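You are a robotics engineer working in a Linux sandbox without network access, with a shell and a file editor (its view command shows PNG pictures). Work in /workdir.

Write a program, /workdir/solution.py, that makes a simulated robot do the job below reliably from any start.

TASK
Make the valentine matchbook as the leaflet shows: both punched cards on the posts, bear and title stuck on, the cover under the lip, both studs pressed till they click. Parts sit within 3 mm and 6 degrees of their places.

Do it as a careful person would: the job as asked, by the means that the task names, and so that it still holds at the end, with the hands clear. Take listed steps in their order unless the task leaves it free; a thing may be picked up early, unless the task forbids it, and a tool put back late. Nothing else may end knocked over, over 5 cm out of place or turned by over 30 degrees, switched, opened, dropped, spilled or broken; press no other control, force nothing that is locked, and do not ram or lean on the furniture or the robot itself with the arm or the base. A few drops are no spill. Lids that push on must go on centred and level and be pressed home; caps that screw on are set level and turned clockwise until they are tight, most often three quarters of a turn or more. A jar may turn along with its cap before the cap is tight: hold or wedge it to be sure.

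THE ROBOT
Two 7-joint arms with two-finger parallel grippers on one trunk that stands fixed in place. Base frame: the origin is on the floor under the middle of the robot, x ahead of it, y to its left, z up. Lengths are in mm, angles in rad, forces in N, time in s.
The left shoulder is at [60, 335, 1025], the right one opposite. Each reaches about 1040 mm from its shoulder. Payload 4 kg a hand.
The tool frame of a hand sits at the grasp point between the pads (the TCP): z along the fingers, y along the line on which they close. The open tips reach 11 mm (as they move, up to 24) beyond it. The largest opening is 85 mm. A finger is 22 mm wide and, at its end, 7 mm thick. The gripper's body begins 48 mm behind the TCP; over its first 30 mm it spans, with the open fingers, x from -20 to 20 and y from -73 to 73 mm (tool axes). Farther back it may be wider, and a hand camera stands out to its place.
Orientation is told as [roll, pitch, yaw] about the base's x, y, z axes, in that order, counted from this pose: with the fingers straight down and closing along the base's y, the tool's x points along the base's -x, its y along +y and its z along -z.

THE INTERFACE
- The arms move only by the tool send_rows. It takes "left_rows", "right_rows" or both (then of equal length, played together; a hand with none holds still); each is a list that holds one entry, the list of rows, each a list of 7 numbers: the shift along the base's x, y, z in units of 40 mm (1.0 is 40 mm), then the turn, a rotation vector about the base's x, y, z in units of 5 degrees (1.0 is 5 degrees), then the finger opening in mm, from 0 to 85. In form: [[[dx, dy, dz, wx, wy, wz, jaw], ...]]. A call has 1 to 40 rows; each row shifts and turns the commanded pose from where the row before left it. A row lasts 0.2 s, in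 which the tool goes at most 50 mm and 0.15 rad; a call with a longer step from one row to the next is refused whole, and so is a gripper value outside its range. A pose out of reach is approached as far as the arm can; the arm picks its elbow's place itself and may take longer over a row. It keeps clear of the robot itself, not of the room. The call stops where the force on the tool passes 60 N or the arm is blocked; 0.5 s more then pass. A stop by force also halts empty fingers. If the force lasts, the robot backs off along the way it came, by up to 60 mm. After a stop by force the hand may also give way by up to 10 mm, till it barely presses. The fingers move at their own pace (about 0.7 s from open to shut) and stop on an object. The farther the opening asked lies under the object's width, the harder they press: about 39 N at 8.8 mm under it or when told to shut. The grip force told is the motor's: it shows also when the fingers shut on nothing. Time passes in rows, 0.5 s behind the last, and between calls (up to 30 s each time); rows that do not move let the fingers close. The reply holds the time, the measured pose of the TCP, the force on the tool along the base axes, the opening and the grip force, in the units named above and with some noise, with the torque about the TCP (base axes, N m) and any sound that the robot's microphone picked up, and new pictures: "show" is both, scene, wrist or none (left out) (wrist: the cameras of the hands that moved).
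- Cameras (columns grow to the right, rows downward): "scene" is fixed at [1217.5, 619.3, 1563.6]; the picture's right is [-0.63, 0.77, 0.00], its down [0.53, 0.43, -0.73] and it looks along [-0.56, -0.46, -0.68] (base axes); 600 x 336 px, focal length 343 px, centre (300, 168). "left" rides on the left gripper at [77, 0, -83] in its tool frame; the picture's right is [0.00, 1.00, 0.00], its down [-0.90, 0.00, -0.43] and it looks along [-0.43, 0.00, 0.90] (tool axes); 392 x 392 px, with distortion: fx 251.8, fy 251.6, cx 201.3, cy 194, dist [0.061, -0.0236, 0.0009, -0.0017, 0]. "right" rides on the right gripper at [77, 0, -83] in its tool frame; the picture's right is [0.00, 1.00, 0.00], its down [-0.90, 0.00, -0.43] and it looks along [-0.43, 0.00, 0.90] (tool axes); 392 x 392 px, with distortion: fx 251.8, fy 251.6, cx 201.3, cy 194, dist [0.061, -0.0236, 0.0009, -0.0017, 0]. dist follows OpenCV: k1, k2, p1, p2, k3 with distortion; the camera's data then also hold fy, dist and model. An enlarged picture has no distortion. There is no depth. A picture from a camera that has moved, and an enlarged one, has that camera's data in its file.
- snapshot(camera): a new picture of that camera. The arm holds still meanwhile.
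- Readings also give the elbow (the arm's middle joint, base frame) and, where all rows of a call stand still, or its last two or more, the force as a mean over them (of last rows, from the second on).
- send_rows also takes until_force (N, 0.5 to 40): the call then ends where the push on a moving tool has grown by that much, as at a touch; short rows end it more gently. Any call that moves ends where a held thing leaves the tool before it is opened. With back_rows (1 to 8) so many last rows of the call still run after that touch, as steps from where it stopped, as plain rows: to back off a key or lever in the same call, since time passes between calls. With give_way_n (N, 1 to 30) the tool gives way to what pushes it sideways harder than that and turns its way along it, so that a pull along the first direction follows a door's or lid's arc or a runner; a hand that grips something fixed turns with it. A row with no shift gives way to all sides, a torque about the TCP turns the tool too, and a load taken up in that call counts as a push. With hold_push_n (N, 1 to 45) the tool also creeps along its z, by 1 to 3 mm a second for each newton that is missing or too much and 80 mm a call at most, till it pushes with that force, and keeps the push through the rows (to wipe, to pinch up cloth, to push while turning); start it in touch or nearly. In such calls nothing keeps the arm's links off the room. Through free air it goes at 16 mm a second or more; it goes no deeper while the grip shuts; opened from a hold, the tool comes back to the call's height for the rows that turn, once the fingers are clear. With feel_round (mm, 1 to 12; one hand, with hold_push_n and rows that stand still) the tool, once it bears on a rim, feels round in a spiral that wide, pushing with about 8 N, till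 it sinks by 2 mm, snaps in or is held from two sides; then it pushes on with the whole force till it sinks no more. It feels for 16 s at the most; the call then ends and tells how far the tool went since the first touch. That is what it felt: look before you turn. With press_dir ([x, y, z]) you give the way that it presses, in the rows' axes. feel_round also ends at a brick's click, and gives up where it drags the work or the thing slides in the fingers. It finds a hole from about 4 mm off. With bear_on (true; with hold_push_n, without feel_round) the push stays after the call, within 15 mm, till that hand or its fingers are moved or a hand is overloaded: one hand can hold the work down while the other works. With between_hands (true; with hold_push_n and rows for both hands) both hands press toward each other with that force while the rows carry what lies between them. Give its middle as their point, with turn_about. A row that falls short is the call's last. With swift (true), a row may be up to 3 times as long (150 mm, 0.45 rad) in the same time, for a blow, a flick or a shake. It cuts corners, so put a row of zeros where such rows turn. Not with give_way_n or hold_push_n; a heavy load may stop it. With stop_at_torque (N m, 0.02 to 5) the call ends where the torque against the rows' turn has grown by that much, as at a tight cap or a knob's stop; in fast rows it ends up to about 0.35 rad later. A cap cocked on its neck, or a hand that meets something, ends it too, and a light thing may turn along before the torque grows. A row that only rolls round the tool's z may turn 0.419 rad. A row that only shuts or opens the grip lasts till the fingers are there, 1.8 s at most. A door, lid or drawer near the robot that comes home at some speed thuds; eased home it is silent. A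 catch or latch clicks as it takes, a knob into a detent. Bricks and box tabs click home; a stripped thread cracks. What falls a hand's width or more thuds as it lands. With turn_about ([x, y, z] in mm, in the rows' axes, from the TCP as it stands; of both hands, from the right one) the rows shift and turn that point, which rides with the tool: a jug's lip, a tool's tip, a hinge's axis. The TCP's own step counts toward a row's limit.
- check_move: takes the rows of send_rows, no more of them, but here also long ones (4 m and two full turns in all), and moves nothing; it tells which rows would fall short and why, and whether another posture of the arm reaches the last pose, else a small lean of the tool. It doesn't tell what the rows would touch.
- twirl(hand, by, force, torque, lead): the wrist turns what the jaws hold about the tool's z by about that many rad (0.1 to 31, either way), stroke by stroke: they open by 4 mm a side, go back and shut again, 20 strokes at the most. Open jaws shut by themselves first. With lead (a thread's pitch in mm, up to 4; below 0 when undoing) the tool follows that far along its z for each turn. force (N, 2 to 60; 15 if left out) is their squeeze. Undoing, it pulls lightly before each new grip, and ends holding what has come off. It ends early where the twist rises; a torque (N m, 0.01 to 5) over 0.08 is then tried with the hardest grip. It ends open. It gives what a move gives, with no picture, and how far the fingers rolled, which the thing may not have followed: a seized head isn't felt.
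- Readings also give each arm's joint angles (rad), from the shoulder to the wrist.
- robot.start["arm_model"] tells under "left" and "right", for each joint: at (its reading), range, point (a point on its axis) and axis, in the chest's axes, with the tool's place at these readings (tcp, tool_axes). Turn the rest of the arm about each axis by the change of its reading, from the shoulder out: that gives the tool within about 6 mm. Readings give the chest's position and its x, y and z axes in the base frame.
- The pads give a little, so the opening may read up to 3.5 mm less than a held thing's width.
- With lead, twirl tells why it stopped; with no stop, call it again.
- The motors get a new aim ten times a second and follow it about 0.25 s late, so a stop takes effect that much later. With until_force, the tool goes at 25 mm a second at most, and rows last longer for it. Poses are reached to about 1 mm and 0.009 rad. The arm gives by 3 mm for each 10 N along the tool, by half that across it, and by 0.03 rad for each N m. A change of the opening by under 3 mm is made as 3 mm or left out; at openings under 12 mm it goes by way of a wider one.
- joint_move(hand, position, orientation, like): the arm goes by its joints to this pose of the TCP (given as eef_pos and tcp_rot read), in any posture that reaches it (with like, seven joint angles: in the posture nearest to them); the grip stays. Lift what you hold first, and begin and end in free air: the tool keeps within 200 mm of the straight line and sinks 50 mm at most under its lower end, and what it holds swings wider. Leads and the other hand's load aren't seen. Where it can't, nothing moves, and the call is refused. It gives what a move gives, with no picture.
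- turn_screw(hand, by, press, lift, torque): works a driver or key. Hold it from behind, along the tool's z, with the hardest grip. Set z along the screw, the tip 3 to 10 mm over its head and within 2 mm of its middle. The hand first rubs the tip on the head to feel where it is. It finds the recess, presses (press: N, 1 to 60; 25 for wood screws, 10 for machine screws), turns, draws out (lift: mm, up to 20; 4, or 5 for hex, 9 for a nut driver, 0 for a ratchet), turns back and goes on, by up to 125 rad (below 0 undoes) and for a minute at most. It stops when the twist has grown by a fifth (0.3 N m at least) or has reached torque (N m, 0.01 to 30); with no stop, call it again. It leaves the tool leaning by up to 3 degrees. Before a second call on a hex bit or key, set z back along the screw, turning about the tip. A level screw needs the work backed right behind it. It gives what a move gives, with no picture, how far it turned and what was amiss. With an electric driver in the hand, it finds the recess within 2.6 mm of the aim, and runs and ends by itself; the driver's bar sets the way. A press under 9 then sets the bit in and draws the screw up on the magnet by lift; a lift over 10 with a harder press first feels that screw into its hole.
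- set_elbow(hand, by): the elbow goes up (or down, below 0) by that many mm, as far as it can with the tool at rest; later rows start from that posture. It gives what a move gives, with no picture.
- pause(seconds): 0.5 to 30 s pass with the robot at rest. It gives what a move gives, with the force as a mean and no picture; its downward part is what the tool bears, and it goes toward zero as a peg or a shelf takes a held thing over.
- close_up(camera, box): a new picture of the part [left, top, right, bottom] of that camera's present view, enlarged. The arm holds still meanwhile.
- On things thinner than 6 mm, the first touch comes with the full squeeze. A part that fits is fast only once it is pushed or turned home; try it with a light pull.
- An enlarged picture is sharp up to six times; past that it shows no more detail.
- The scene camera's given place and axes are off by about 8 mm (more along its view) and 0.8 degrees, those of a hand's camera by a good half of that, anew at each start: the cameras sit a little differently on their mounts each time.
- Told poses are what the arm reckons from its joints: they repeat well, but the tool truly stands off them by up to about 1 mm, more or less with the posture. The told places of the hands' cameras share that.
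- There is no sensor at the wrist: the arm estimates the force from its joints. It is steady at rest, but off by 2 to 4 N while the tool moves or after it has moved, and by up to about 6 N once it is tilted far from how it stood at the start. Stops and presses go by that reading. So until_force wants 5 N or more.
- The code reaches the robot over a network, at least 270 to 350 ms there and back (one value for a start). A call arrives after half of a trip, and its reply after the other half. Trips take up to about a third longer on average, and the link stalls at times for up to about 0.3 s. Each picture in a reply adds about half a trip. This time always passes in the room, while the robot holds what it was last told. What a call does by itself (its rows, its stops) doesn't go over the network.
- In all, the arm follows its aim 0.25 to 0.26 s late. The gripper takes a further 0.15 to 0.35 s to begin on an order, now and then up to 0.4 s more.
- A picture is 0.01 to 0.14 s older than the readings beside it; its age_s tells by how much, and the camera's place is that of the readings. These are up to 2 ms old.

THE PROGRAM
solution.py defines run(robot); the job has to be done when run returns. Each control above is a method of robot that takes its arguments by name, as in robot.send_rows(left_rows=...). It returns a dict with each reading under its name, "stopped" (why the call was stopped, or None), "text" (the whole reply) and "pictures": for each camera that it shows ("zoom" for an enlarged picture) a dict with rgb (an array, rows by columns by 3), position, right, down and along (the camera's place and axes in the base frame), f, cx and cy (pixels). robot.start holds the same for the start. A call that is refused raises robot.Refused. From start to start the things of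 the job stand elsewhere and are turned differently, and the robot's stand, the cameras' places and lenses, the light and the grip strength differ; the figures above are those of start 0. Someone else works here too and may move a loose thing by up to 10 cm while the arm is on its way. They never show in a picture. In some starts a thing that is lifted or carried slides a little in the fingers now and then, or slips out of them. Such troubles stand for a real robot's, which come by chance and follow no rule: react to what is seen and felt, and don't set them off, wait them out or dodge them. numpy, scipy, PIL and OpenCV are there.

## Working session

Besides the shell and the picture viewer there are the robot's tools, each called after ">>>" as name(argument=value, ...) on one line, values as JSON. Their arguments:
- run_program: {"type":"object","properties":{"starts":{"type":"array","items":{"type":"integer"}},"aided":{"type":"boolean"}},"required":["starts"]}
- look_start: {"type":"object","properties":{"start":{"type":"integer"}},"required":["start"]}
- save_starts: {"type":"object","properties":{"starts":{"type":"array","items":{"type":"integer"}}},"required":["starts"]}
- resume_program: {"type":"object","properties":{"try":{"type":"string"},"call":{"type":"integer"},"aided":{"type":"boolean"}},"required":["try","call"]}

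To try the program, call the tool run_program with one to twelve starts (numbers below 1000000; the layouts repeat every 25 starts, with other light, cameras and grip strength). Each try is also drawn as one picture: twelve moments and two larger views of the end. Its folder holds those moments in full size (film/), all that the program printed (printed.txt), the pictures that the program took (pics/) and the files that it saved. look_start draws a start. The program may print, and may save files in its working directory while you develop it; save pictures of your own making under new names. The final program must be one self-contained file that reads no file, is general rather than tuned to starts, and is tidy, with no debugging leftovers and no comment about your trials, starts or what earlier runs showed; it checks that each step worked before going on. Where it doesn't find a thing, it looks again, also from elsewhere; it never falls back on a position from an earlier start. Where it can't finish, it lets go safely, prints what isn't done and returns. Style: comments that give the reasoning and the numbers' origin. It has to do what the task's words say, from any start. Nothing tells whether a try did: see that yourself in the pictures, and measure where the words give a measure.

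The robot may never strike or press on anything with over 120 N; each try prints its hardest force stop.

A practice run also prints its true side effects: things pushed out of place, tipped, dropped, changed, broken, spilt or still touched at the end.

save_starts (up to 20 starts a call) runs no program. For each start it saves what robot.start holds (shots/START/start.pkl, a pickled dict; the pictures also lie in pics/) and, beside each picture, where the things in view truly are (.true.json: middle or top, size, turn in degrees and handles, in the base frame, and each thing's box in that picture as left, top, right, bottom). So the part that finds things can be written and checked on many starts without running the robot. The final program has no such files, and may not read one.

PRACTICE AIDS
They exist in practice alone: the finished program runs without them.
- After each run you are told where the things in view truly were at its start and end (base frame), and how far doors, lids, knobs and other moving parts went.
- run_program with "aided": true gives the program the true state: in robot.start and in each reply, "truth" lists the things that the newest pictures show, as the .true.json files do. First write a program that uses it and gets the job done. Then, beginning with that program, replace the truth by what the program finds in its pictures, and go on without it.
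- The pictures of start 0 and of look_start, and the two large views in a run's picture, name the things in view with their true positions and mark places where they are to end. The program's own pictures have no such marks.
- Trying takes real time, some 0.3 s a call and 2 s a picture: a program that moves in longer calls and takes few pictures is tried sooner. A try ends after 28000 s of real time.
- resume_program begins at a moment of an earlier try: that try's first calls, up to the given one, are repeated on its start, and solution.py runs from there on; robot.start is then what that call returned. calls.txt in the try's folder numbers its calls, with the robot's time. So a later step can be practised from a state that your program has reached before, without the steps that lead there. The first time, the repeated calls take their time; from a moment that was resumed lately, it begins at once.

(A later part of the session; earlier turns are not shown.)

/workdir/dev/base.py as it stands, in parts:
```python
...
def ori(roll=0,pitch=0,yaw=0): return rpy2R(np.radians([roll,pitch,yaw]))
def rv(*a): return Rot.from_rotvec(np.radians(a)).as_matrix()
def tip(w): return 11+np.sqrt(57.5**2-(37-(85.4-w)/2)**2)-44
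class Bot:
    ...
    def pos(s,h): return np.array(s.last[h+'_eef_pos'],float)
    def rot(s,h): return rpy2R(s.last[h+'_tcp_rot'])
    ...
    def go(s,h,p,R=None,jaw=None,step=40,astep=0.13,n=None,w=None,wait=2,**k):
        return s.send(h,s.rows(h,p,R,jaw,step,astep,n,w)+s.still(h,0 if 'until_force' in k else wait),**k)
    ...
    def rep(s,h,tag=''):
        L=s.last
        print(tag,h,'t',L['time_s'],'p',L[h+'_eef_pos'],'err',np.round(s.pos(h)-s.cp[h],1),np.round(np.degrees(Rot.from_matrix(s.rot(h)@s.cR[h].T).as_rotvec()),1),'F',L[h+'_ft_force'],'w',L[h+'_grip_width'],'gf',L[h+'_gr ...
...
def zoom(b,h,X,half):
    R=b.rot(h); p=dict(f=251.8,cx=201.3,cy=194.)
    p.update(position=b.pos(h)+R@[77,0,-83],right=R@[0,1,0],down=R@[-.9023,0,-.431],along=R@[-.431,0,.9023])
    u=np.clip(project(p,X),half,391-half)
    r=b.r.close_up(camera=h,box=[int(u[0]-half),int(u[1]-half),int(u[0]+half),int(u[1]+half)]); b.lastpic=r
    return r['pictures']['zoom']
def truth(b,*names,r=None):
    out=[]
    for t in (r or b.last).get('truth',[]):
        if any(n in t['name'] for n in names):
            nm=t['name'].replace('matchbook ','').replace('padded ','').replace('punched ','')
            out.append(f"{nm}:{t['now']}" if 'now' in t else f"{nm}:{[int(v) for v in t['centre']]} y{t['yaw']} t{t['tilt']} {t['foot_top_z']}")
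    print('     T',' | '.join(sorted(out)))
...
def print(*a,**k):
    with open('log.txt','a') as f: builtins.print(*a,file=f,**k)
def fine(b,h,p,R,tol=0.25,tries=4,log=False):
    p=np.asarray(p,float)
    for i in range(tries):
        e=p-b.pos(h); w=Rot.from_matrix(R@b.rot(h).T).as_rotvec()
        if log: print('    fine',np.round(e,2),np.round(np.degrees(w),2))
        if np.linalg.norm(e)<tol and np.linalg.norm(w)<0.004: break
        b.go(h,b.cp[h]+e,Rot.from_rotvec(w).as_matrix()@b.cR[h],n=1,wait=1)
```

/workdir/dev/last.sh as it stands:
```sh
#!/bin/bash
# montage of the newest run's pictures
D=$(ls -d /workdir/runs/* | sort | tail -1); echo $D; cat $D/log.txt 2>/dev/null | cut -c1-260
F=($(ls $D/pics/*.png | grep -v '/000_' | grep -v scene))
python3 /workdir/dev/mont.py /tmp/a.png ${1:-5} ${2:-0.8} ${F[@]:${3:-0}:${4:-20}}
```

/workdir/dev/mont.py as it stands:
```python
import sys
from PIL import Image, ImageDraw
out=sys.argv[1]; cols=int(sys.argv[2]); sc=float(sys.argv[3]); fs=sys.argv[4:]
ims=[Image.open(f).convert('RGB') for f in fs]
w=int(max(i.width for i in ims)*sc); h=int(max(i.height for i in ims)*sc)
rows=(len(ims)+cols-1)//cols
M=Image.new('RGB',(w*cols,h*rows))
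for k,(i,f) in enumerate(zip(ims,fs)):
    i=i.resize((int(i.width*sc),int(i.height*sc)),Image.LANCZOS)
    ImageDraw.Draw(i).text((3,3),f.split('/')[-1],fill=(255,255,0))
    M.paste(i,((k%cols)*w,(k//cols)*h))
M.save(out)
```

View /tmp/a.png

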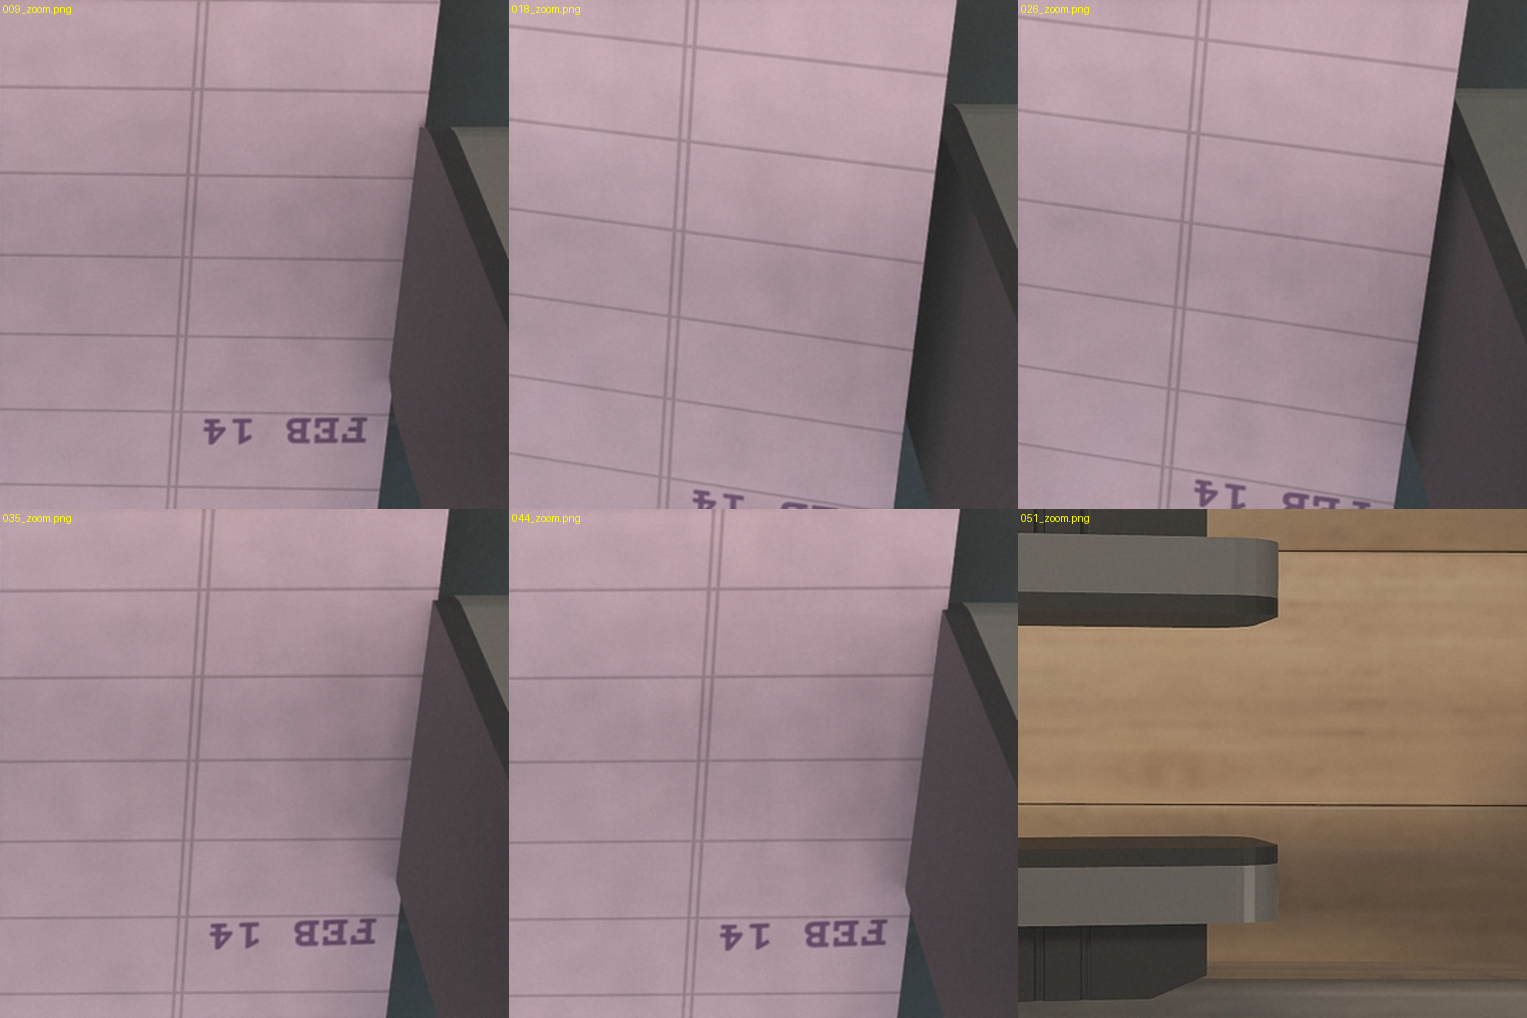

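```bash
cd /workdir; cat > dev/e1.py <<'EOF'
def card(b,h,x,y,yaw,nm,zd):
    R=ori(0,0,-90+yaw)
    b.go(h,[x,y,815],R,jaw=66); P=[x,y,770.6+tip(58)-3.8]
    b.go(h,P,R,step=10); fine(b,h,P,R,tries=3)
    b.go(h,b.cp[h],jaw=55,n=4); b.rep(h)
    b.go(h,[x,y,815],R,step=10)
    R=ori(0,0,-90); b.go(h,[640,-28,815],R,step=25); P=[640,-28,795]; b.go(h,P,R,step=8); fine(b,h,P,R)
    b.go(h,b.cp[h]-[0,0,zd],step=2,show='wrist'); b.rep(h); truth(b,nm)
    b.go(h,b.cp[h],jaw=64,n=3); b.go(h,b.cp[h]+[0,0,60],show='wrist'); truth(b,nm,'wrap')
def run(robot):
    b=Bot(robot); h='left'
    b.go(h,[600,130,900],w=np.radians([0,0,270]))
    card(b,h,675,155,-2,'blue p',6)
    b.go(h,[560,200,900])
    b.go('right',[640,-275,900],ori(0,0,-90))
    card(b,'right',675,-275,2,'pink p',6)
    b.go('right',[560,-275,900])
    R=ori(0,0,-90)
    b.go(h,[580,138.5,830],R,jaw=40)
    P=[580,135,767.7+tip(26)]; b.go(h,P,R,step=10); fine(b,h,P,R,tries=2); b.rep(h)
    b.go(h,b.cp[h],jaw=22,n=4); b.rep(h); zoom(b,h,[580,138.5,772],75); truth(b,'bear',r=b.lastpic)
    b.go(h,b.cp[h]+[0,0,30],step=10); b.go(h,[640,-41.5,825],R,step=25)
    P=[640,-41.5,800]; b.go(h,P,R,step=8); fine(b,h,P,R,tries=2); zoom(b,h,[640,-38,776],75); truth(b,'bear',r=b.lastpic)
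    b.go(h,b.cp[h]-[0,0,9],step=1,until_force=5); b.rep(h)
    b.go(h,b.cp[h],jaw=34,n=3);  b.go(h,b.cp[h]+[0,0,15],show='wrist'); truth(b,'bear','punched')
    b.go(h,b.cp[h],jaw=0,n=4); b.go(h,b.cp[h]-[0,0,20],step=2,until_force=10); b.rep(h); print(b.last['text'][-200:])
    b.go(h,b.cp[h]+[0,0,50],step=10,jaw=0,show='wrist'); truth(b,'bear','punched')
    b.go(h,[600,130,900],w=np.radians([0,0,-270]))
    b.go('right',[600,-230,900],ori(),jaw=85)
EOF
cat dev/base.py dev/e1.py > solution.py
```

```text
(no output)
```

>>> run_program(starts=[0], aided=true)

```text
start 0: the program ran to its end; ended at 116 s after 55 calls; force stops 0; side effects: none; picture: runs/011_start0/film.png
truly, at the start (base frame, mm): blue punched card middle [675.0, 155.0, 771.0], turned 178.0 degrees; pink punched card middle [675.0, -275.0, 771.0], turned -178.0 degrees; padded bear sticker middle [580.0, 139.0, 771.0], turned -180.0 degrees; padded title sticker middle [580.0, -295.0, 771.0], turned -180.0 degrees; red press stud middle [496.0, -331.0, 757.0], turned -90.0 degrees; red press stud middle [743.0, -141.0, 758.0], turned -2.0 degrees; matchbook wrap lip middle [640.0, 41.0, 768.0], turned to 0.0 degrees (shut 90.0, open 0.0); matchbook wrap front cover middle [640.0, -133.0, 768.0], turned to -0.0 degrees (shut 90.0, open 0.0); matchbook wrap foot fold middle [640.0, 26.0, 768.0], turned to 0.0 degrees (shut 90.0, open 0.0); matchbook wrap spine middle [640.0, -85.0, 768.0], turned to -0.0 degrees (shut 90.0, open 0.0); matchbook wrap middle [640.0, -30.0, 768.0], turned -180.0 degrees; grey project board middle [635.0, -60.0, 760.0], turned -90.0 degrees
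truly, at the end (base frame, mm): blue punched card middle [643.0, -29.0, 770.0], turned -180.0 degrees; pink punched card middle [643.0, -29.0, 771.0], turned -180.0 degrees; padded bear sticker middle [726.0, -39.0, 759.0], turned 164.0 degrees; padded title sticker middle [580.0, -295.0, 771.0], turned 180.0 degrees; red press stud middle [496.0, -331.0, 757.0], turned -90.0 degrees; red press stud middle [743.0, -141.0, 758.0], turned -2.0 degrees; matchbook wrap lip middle [642.0, 41.0, 769.0], turned to 0.0 degrees (shut 90.0, open 0.0); matchbook wrap front cover middle [643.0, -134.0, 769.0], turned to 0.0 degrees (shut 90.0, open 0.0); matchbook wrap foot fold middle [642.0, 26.0, 768.0], turned to 0.1 degrees (shut 90.0, open 0.0); matchbook wrap spine middle [643.0, -86.0, 769.0], turned to 0.1 degrees (shut 90.0, open 0.0); matchbook wrap middle [643.0, -30.0, 768.0], turned -180.0 degrees; grey project board middle [635.0, -60.0, 760.0], turned -90.0 degrees; floral card scrap middle [836.0, -203.0, 756.0], turned -92.0 degrees; word sticker middle [796.0, -455.0, 751.0], turned -90.0 degrees; envelope cutout middle [913.0, 135.0, 757.0], turned -90.0 degrees; pink library card middle [835.0, 335.0, 750.0], turned -86.0 degrees
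truly, parts that move: matchbook wrap lip turns from 90 (shut) to 0 (open) degrees: 0 at the start, 0 to 0 on the way, 0 at the end; matchbook wrap front cover turns from 90 (shut) to 0 (open) degrees: -0 at the start, -0 to -0 on the way, 0 at the end; matchbook wrap foot fold turns from 90 (shut) to 0 (open) degrees: 0 at the start, 0 to 0.1 on the way, 0.1 at the end; matchbook wrap spine turns from 90 (shut) to 0 (open) degrees: -0 at the start, -0 to 0.1 on the way, 0.1 at the end
```

```bash
cd /workdir; dev/last.sh 4 0.9| grep -v "^right_\|^chest\|^left_\|STOP"; tail -1 $(ls -d runs/* | tail -1)/calls.txt
```

```text
/workdir/runs/011_start0
 left t 18.4 p [675.5, 154.9, 786.8] err [-1.3  0.  -0.8] [-0.  -0.1 -0. ] F [1.2, -0.1, -0.2] w 58.0 gf 17.4 []
 left t 31.6 p [639.9, -28.5, 789.5] err [-1.7 -0.3 -0.8] [-0.2 -0.1  0.1] F [-0.4, -1.2, 0.7] w 58.0 gf 17.4 []
     T blue card:[640, -29, 774] y-180.0 t1 [772.0, 775.0]
     T blue card:[640, -29, 770] y180.0 t0 [769.0, 770.0] | wrap foot fold:0.0 | wrap front cover:-0.0 | wrap lip:0.0 | wrap spine:0.0 | wrap:[640, -30, 768] y180.0 t0 [768.0, 769.0]
 right t 51.8 p [674.7, -274.7, 786.2] err [ 0.3 -0.4  0. ] [-0.2  0.1 -0. ] F [1.9, 1.1, 2.1] w 58.0 gf 18.0 []
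 right t 65.4 p [640.3, -27.8, 789.3] err [ 0.3 -0.5  0.2] [ 0.1  0.2 -0.2] F [1.3, -1.1, 6.4] w 58.0 gf 17.6 []
     T pink card:[641, -28, 774] y-180.0 t1 [773.0, 775.0]
     T pink card:[640, -28, 771] y-180.0 t0 [770.0, 771.0] | wrap foot fold:0.0 | wrap front cover:-0.0 | wrap lip:0.0 | wrap spine:0.0 | wrap:[640, -30, 768] y-180.0 t0 [768.0, 769.0]
 left t 78.5 p [579.9, 134.9, 791.8] err [-1.8 -0.3 -0.6] [-0.2  0.   0.2] F [2.2, 0.8, -0.1] w 40.0 gf 0.0 []
 left t 80.9 p [579.9, 135.0, 791.6] err [-1.8 -0.2 -0.8] [-0.1 -0.   0.2] F [2.2, 0.8, 0.0] w 25.5 gf 17.3 []
     T bear sticker:[580, 139, 771] y-180.0 t1 [770.0, 773.0]
     T bear sticker:[640, -38, 780] y-180.0 t1 [779.0, 781.0]
 left t 92.5 p [640.4, -41.7, 795.3] err [0. 0. 0.] [0. 0. 0.] F [-0.9, 0.3, -0.7] w 25.5 gf 16.6 []
     T bear sticker:[633, -39, 781] y170.0 t44 [767.0, 794.0] | blue card:[640, -29, 770] y180.0 t0 [769.0, 770.0] | pink card:[641, -29, 771] y-180.0 t0 [770.0, 771.0]
 left t 101.0 p [640.2, -41.0, 798.7] err [0. 0. 0.] [0. 0. 0.] F [-0.3, 0.0, 0.0] w 0.0 gf 31.8 []
est position: [-0.1, 0.0, 1024.8]
stopped in row 6 (left hand): the held thing left the tool; the commanded pose is now the measured one
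     T bear sticker:[726, -39, 759] y164.0 t0 [758.0, 760.0] | blue card:[643, -29, 770] y-180.0 t0 [769.0, 770.0] | pink card:[643, -29, 771] y-180.0 t0 [770.0, 771.0]
55 115.9 s send_rows
```

View /tmp/a.png

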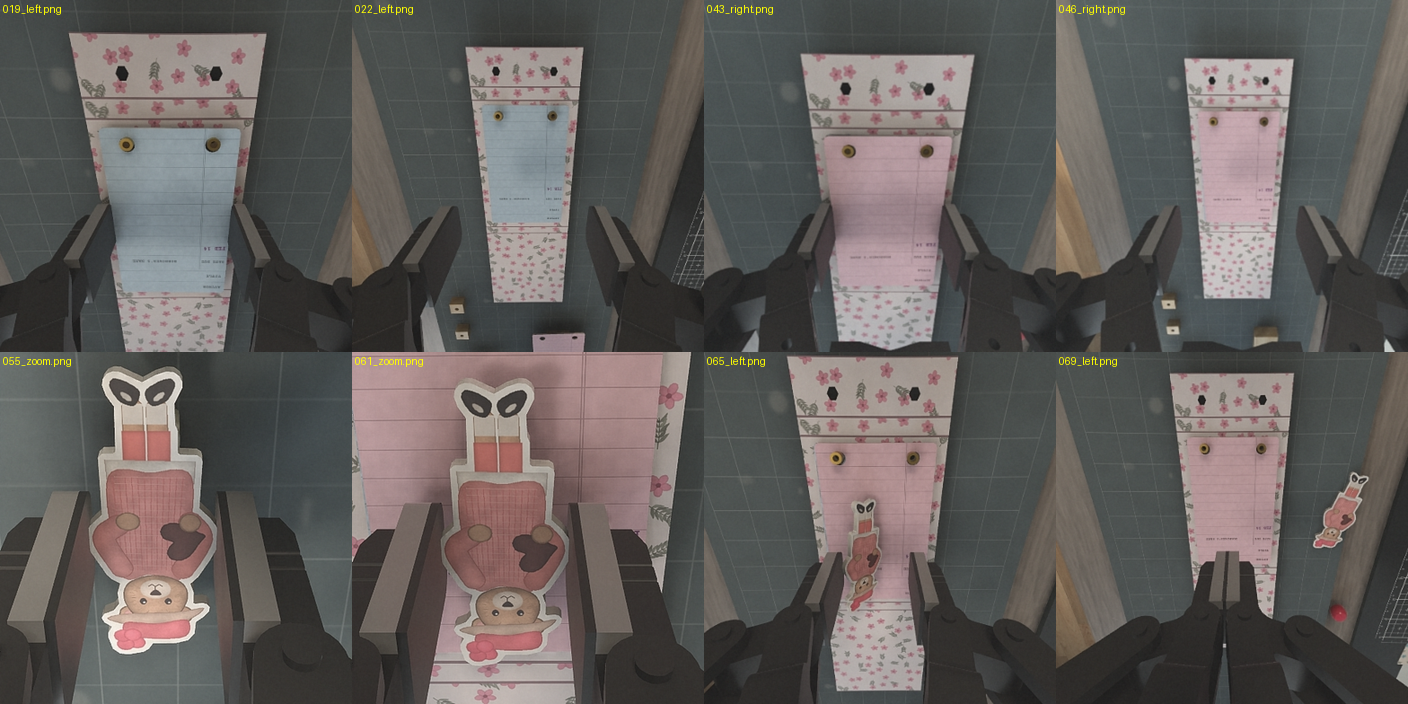

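```bash
cd /workdir; grep -n "" runs/011_start0/calls.txt | sed -n 38,52p; cat > dev/e1.py <<'EOF'
def run(robot):
    b=Bot(robot); h='left'; b.jaw[h]=22
    def z(tag): b.rep(h,tag); zoom(b,h,b.pos(h)-[0,-3,22],75); truth(b,'bear',r=b.lastpic)
    z('start')
    b.go(h,b.cp[h],jaw=28,n=3); z('28')
    b.go(h,b.cp[h],jaw=34,n=3); z('34')
    b.last=robot.pause(seconds=3); z('wait')
    b.go(h,b.cp[h],jaw=44,n=3); z('44')
    b.go(h,b.cp[h]+[0,0,4]); z('up4')
    b.go(h,b.cp[h]+[0,0,6]); z('up10')
    b.last=robot.pause(seconds=5); z('wait')
EOF
cat dev/base.py dev/e1.py > solution.py
```

```text
38:38 76.0 s send_rows
39:39 77.2 s send_rows
40:40 78.5 s send_rows
41:41 80.9 s send_rows
42:42 81.2 s close_up
43:43 83.1 s send_rows
44:44 86.0 s send_rows
45:45 88.0 s send_rows
46:46 89.2 s send_rows
47:47 89.5 s close_up
48:48 92.5 s send_rows
49:49 94.7 s send_rows
50:50 96.2 s send_rows
51:51 99.2 s send_rows
52:52 101.0 s send_rows
```

>>> resume_program(try="011_start0", call=48, aided=true)

```text
start 0: the program ran to its end; ended at 115 s after 15 calls; force stops 0; side effects: mb bear is still touched; picture: runs/012_start0/film.png
truly, at the start (base frame, mm): blue punched card middle [675.0, 155.0, 771.0], turned 178.0 degrees; pink punched card middle [675.0, -275.0, 771.0], turned -178.0 degrees; padded bear sticker middle [580.0, 139.0, 771.0], turned -180.0 degrees; padded title sticker middle [580.0, -295.0, 771.0], turned -180.0 degrees; red press stud middle [496.0, -331.0, 757.0], turned -90.0 degrees; red press stud middle [743.0, -141.0, 758.0], turned -2.0 degrees; matchbook wrap lip middle [640.0, 41.0, 768.0], turned to 0.0 degrees (shut 90.0, open 0.0); matchbook wrap front cover middle [640.0, -133.0, 768.0], turned to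 -0.0 degrees (shut 90.0, open 0.0); matchbook wrap foot fold middle [640.0, 26.0, 768.0], turned to 0.0 degrees (shut 90.0, open 0.0); matchbook wrap spine middle [640.0, -85.0, 768.0], turned to -0.0 degrees (shut 90.0, open 0.0); matchbook wrap middle [640.0, -30.0, 768.0], turned -180.0 degrees; grey project board middle [635.0, -60.0, 760.0], turned -90.0 degrees
truly, at the end (base frame, mm): blue punched card middle [640.0, -29.0, 770.0], turned 180.0 degrees; pink punched card middle [641.0, -29.0, 771.0], turned -179.0 degrees; padded bear sticker middle [630.0, -39.0, 779.0], turned 171.0 degrees; padded title sticker middle [580.0, -295.0, 771.0], turned -180.0 degrees; red press stud middle [496.0, -331.0, 757.0], turned -90.0 degrees; matchbook wrap middle [640.0, -30.0, 768.0], turned -180.0 degrees; grey project board middle [635.0, -60.0, 760.0], turned -90.0 degrees; matchbook wrap spine middle [640.0, -85.0, 768.0], turned to 0.0 degrees (shut 90.0, open 0.0); matchbook wrap foot fold middle [640.0, 26.0, 768.0], turned to 0.1 degrees (shut 90.0, open 0.0); matchbook wrap lip middle [640.0, 41.0, 769.0], turned to -0.0 degrees (shut 90.0, open 0.0); matchbook wrap front cover middle [640.0, -133.0, 769.0], turned to -0.0 degrees (shut 90.0, open 0.0); floral card scrap middle [836.0, -203.0, 756.0], turned -92.0 degrees; decorated library card middle [918.0, -128.0, 765.0], turned -68.0 degrees; black craft mat middle [949.0, -100.0, 753.0], turned -90.0 degrees; envelope cutout middle [913.0, 135.0, 757.0], turned -90.0 degrees; word sticker middle [796.0, -455.0, 751.0], turned -90.0 degrees
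truly, parts that move: matchbook wrap lip turns from 90 (shut) to 0 (open) degrees: 0 at the start, 0 to 0 on the way, -0 at the end; matchbook wrap front cover turns from 90 (shut) to 0 (open) degrees: -0 at the start, -0 to -0 on the way, -0 at the end; matchbook wrap foot fold turns from 90 (shut) to 0 (open) degrees: 0 at the start, 0 to 0.1 on the way, 0.1 at the end; matchbook wrap spine turns from 90 (shut) to 0 (open) degrees: -0 at the start, -0 to -0 on the way, 0 at the end
```

```bash
cd /workdir; dev/last.sh 4 0.9| grep -v "^right_\|^chest\|^left_\|STOP"
```

```text
/workdir/runs/012_start0
start left t 92.5 p [640.3, -41.5, 795.2] err [0. 0. 0.] [0. 0. 0.] F [-0.9, 0.3, -0.7] w 25.5 gf 17.4 []
     T bear sticker:[640, -38, 775] y-180.0 t1 [774.0, 776.0]
28 left t 94.8 p [640.4, -41.6, 795.2] err [ 0.1 -0.1  0. ] [0. 0. 0.] F [-0.7, 0.1, -1.4] w 27.6 gf 0.0 []
     T bear sticker:[640, -39, 774] y174.0 t6 [771.0, 777.0]
34 left t 97.5 p [640.5, -41.6, 795.2] err [ 0.2 -0.1  0. ] [-0.1 -0.   0.3] F [-1.4, 0.2, -2.1] w 33.5 gf 0.1 []
     T bear sticker:[637, -40, 774] y174.0 t8 [770.0, 778.0]
wait left t 101.9 p [640.5, -41.6, 795.2] err [ 0.2 -0.1  0. ] [-0.1 -0.   0.3] F [-1.4, 0.1, -2.1] w 33.5 gf 0.1 []
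     T bear sticker:[637, -40, 774] y174.0 t8 [770.0, 778.0]
44 left t 104.5 p [640.0, -41.0, 794.9] err [-0.3  0.5 -0.3] [-0.1 -0.   0.3] F [-0.9, -1.3, -2.4] w 44.5 gf 0.1 []
     T bear sticker:[631, -39, 774] y174.0 t10 [770.0, 779.0]
up4 left t 106.4 p [640.0, -41.1, 799.3] err [-0.3  0.4  0.1] [-0.1 -0.   0.3] F [0.1, -1.9, -2.1] w 44.5 gf 0.0 []
     T bear sticker:[630, -39, 776] y174.0 t20 [769.0, 784.0]
up10 left t 108.4 p [640.6, -40.9, 805.2] err [0.3 0.6 0. ] [0.  0.  0.3] F [-1.1, -2.3, -0.2] w 44.5 gf 0.0 []
     T bear sticker:[630, -39, 779] y172.0 t35 [767.0, 791.0]
wait left t 114.7 p [640.6, -41.0, 805.3] err [0.3 0.5 0.1] [-0.1 -0.   0.3] F [-1.1, -2.3, -0.3] w 44.5 gf 0.1 []
     T bear sticker:[630, -39, 779] y171.0 t35 [767.0, 791.0]
```

View /tmp/a.png

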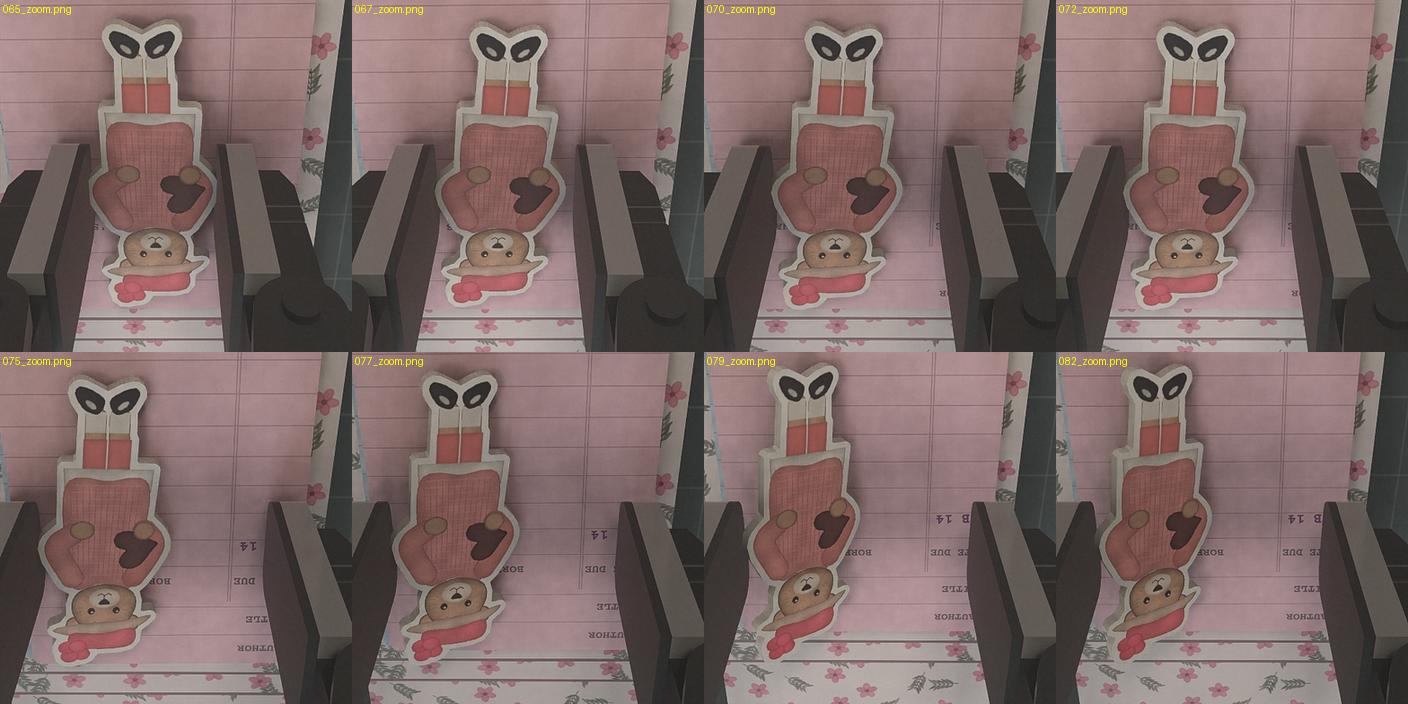

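```bash
cd /workdir; cat > dev/e1.py <<'EOF'
def run(robot):
    b=Bot(robot); h='left'; b.jaw[h]=22
    def z(tag): b.rep(h,tag); zoom(b,h,b.pos(h)+b.rot(h)@[3,0,20],80); truth(b,'bear','pink p',r=b.lastpic)
    R=rv(-12,0,0)@ori(0,0,-90)
    def at(zz): return np.array([640,-41.5,zz])-R@[0,0,24]
    b.go(h,at(784),R); z('tilt')
    for zz in (778,776,774.5):
        b.go(h,at(zz),R,step=1); z(str(zz))
    b.go(h,at(770),R,step=1,until_force=5); z('touch')
    b.go(h,b.cp[h],jaw=28,n=3); z('28')
    b.go(h,b.cp[h],jaw=38,n=3); z('38')
    b.go(h,b.cp[h]+[0,0,10]); z('up10')
EOF
cat dev/base.py dev/e1.py > solution.py
```

```text
(no output)
```

>>> resume_program(try="011_start0", call=47, aided=true)

```text
start 0: the program ran to its end; ended at 109 s after 16 calls; force stops 0; side effects: mb bear is still touched; picture: runs/013_start0/film.png
truly, at the start (base frame, mm): blue punched card middle [675.0, 155.0, 771.0], turned 178.0 degrees; pink punched card middle [675.0, -275.0, 771.0], turned -178.0 degrees; padded bear sticker middle [580.0, 139.0, 771.0], turned -180.0 degrees; padded title sticker middle [580.0, -295.0, 771.0], turned -180.0 degrees; red press stud middle [496.0, -331.0, 757.0], turned -90.0 degrees; red press stud middle [743.0, -141.0, 758.0], turned -2.0 degrees; matchbook wrap lip middle [640.0, 41.0, 768.0], turned to 0.0 degrees (shut 90.0, open 0.0); matchbook wrap front cover middle [640.0, -133.0, 768.0], turned to -0.0 degrees (shut 90.0, open 0.0); matchbook wrap foot fold middle [640.0, 26.0, 768.0], turned to 0.0 degrees (shut 90.0, open 0.0); matchbook wrap spine middle [640.0, -85.0, 768.0], turned to -0.0 degrees (shut 90.0, open 0.0); matchbook wrap middle [640.0, -30.0, 768.0], turned -180.0 degrees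; grey project board middle [635.0, -60.0, 760.0], turned -90.0 degrees
truly, at the end (base frame, mm): blue punched card middle [639.0, -29.0, 770.0], turned 180.0 degrees; pink punched card middle [639.0, -28.0, 771.0], turned -180.0 degrees; padded bear sticker middle [633.0, -38.0, 778.0], turned 173.0 degrees; padded title sticker middle [580.0, -295.0, 771.0], turned 180.0 degrees; red press stud middle [496.0, -331.0, 757.0], turned -90.0 degrees; matchbook wrap middle [640.0, -30.0, 768.0], turned 180.0 degrees; grey project board middle [635.0, -60.0, 760.0], turned -90.0 degrees; matchbook wrap spine middle [640.0, -85.0, 768.0], turned to 0.0 degrees (shut 90.0, open 0.0); matchbook wrap foot fold middle [640.0, 26.0, 768.0], turned to 0.1 degrees (shut 90.0, open 0.0); matchbook wrap lip middle [640.0, 41.0, 769.0], turned to 0.0 degrees (shut 90.0, open 0.0); matchbook wrap front cover middle [640.0, -133.0, 769.0], turned to -0.0 degrees (shut 90.0, open 0.0); floral card scrap middle [836.0, -203.0, 756.0], turned -92.0 degrees; decorated library card middle [918.0, -128.0, 765.0], turned -68.0 degrees; black craft mat middle [949.0, -100.0, 753.0], turned -90.0 degrees; envelope cutout middle [913.0, 135.0, 757.0], turned -90.0 degrees; word sticker middle [796.0, -455.0, 751.0], turned -90.0 degrees
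truly, parts that move: matchbook wrap lip turns from 90 (shut) to 0 (open) degrees: 0 at the start, 0 to 0 on the way, 0 at the end; matchbook wrap front cover turns from 90 (shut) to 0 (open) degrees: -0 at the start, -0 to -0 on the way, -0 at the end; matchbook wrap foot fold turns from 90 (shut) to 0 (open) degrees: 0 at the start, 0 to 0.1 on the way, 0.1 at the end; matchbook wrap spine turns from 90 (shut) to 0 (open) degrees: -0 at the start, -0 to -0 on the way, 0 at the end
```

```bash
cd /workdir; dev/last.sh 4 0.9| grep -v "^right_\|^chest\|^left_\|STOP"
```

```text
/workdir/runs/013_start0
tilt left t 91.3 p [640.8, -36.1, 808.3] err [0.8 0.4 0.8] [-0.1  0.1  0.2] F [-0.2, 0.3, -1.7] w 25.5 gf 17.4 []
     T bear sticker:[641, -37, 787] y-179.0 t12 [779.0, 796.0] | pink card:[640, -28, 771] y-180.0 t0 [770.0, 771.0]
778 left t 94.2 p [640.8, -36.1, 801.6] err [0.8 0.4 0.1] [-0.1  0.1  0.2] F [-1.4, 0.9, -1.1] w 25.5 gf 17.0 []
     T bear sticker:[641, -37, 781] y-179.0 t12 [773.0, 789.0] | pink card:[640, -28, 771] y-180.0 t0 [770.0, 771.0]
776 left t 96.3 p [641.1, -36.3, 799.5] err [1.1 0.2 0. ] [-0.1  0.1  0.2] F [-1.4, 0.9, -1.8] w 25.5 gf 17.5 []
     T bear sticker:[641, -37, 779] y-179.0 t12 [771.0, 787.0] | pink card:[640, -28, 771] y-180.0 t0 [770.0, 771.0]
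774.5 left t 98.4 p [640.4, -36.2, 798.6] err [0.4 0.3 0.6] [0.  0.1 0.2] F [-1.1, -0.2, 1.6] w 25.5 gf 16.6 []
     T bear sticker:[640, -37, 778] y-179.0 t11 [771.0, 785.0] | pink card:[639, -28, 771] y-180.0 t0 [770.0, 771.0]
touch left t 100.7 p [640.4, -36.5, 796.9] err [0.4 0.  3.4] [0.  0.  0.2] F [-1.6, 0.4, 4.9] w 25.5 gf 17.1 []
     T bear sticker:[640, -37, 777] y-179.0 t8 [771.0, 782.0] | pink card:[639, -28, 771] y-180.0 t0 [770.0, 771.0]
28 left t 103.4 p [640.3, -36.4, 796.9] err [0.3 0.1 3.4] [-0.1  0.1  0.2] F [-1.9, 0.7, 0.0] w 27.6 gf 0.0 []
     T bear sticker:[639, -39, 775] y175.0 t11 [770.0, 779.0] | pink card:[639, -28, 771] y-180.0 t0 [770.0, 771.0]
38 left t 106.1 p [640.4, -36.4, 797.0] err [0.4 0.1 3.5] [-0.1  0.1  0.2] F [-1.9, 0.5, -0.1] w 37.7 gf 0.0 []
     T bear sticker:[634, -38, 775] y175.0 t13 [769.0, 781.0] | pink card:[639, -28, 771] y-180.0 t0 [770.0, 771.0]
up10 left t 108.0 p [639.8, -36.3, 803.7] err [-0.2  0.2  0.2] [-0.1  0.1  0.2] F [-0.5, 0.0, -0.7] w 37.7 gf 0.0 []
     T bear sticker:[633, -38, 778] y173.0 t29 [768.0, 788.0] | pink card:[639, -28, 771] y-180.0 t0 [770.0, 771.0]
```

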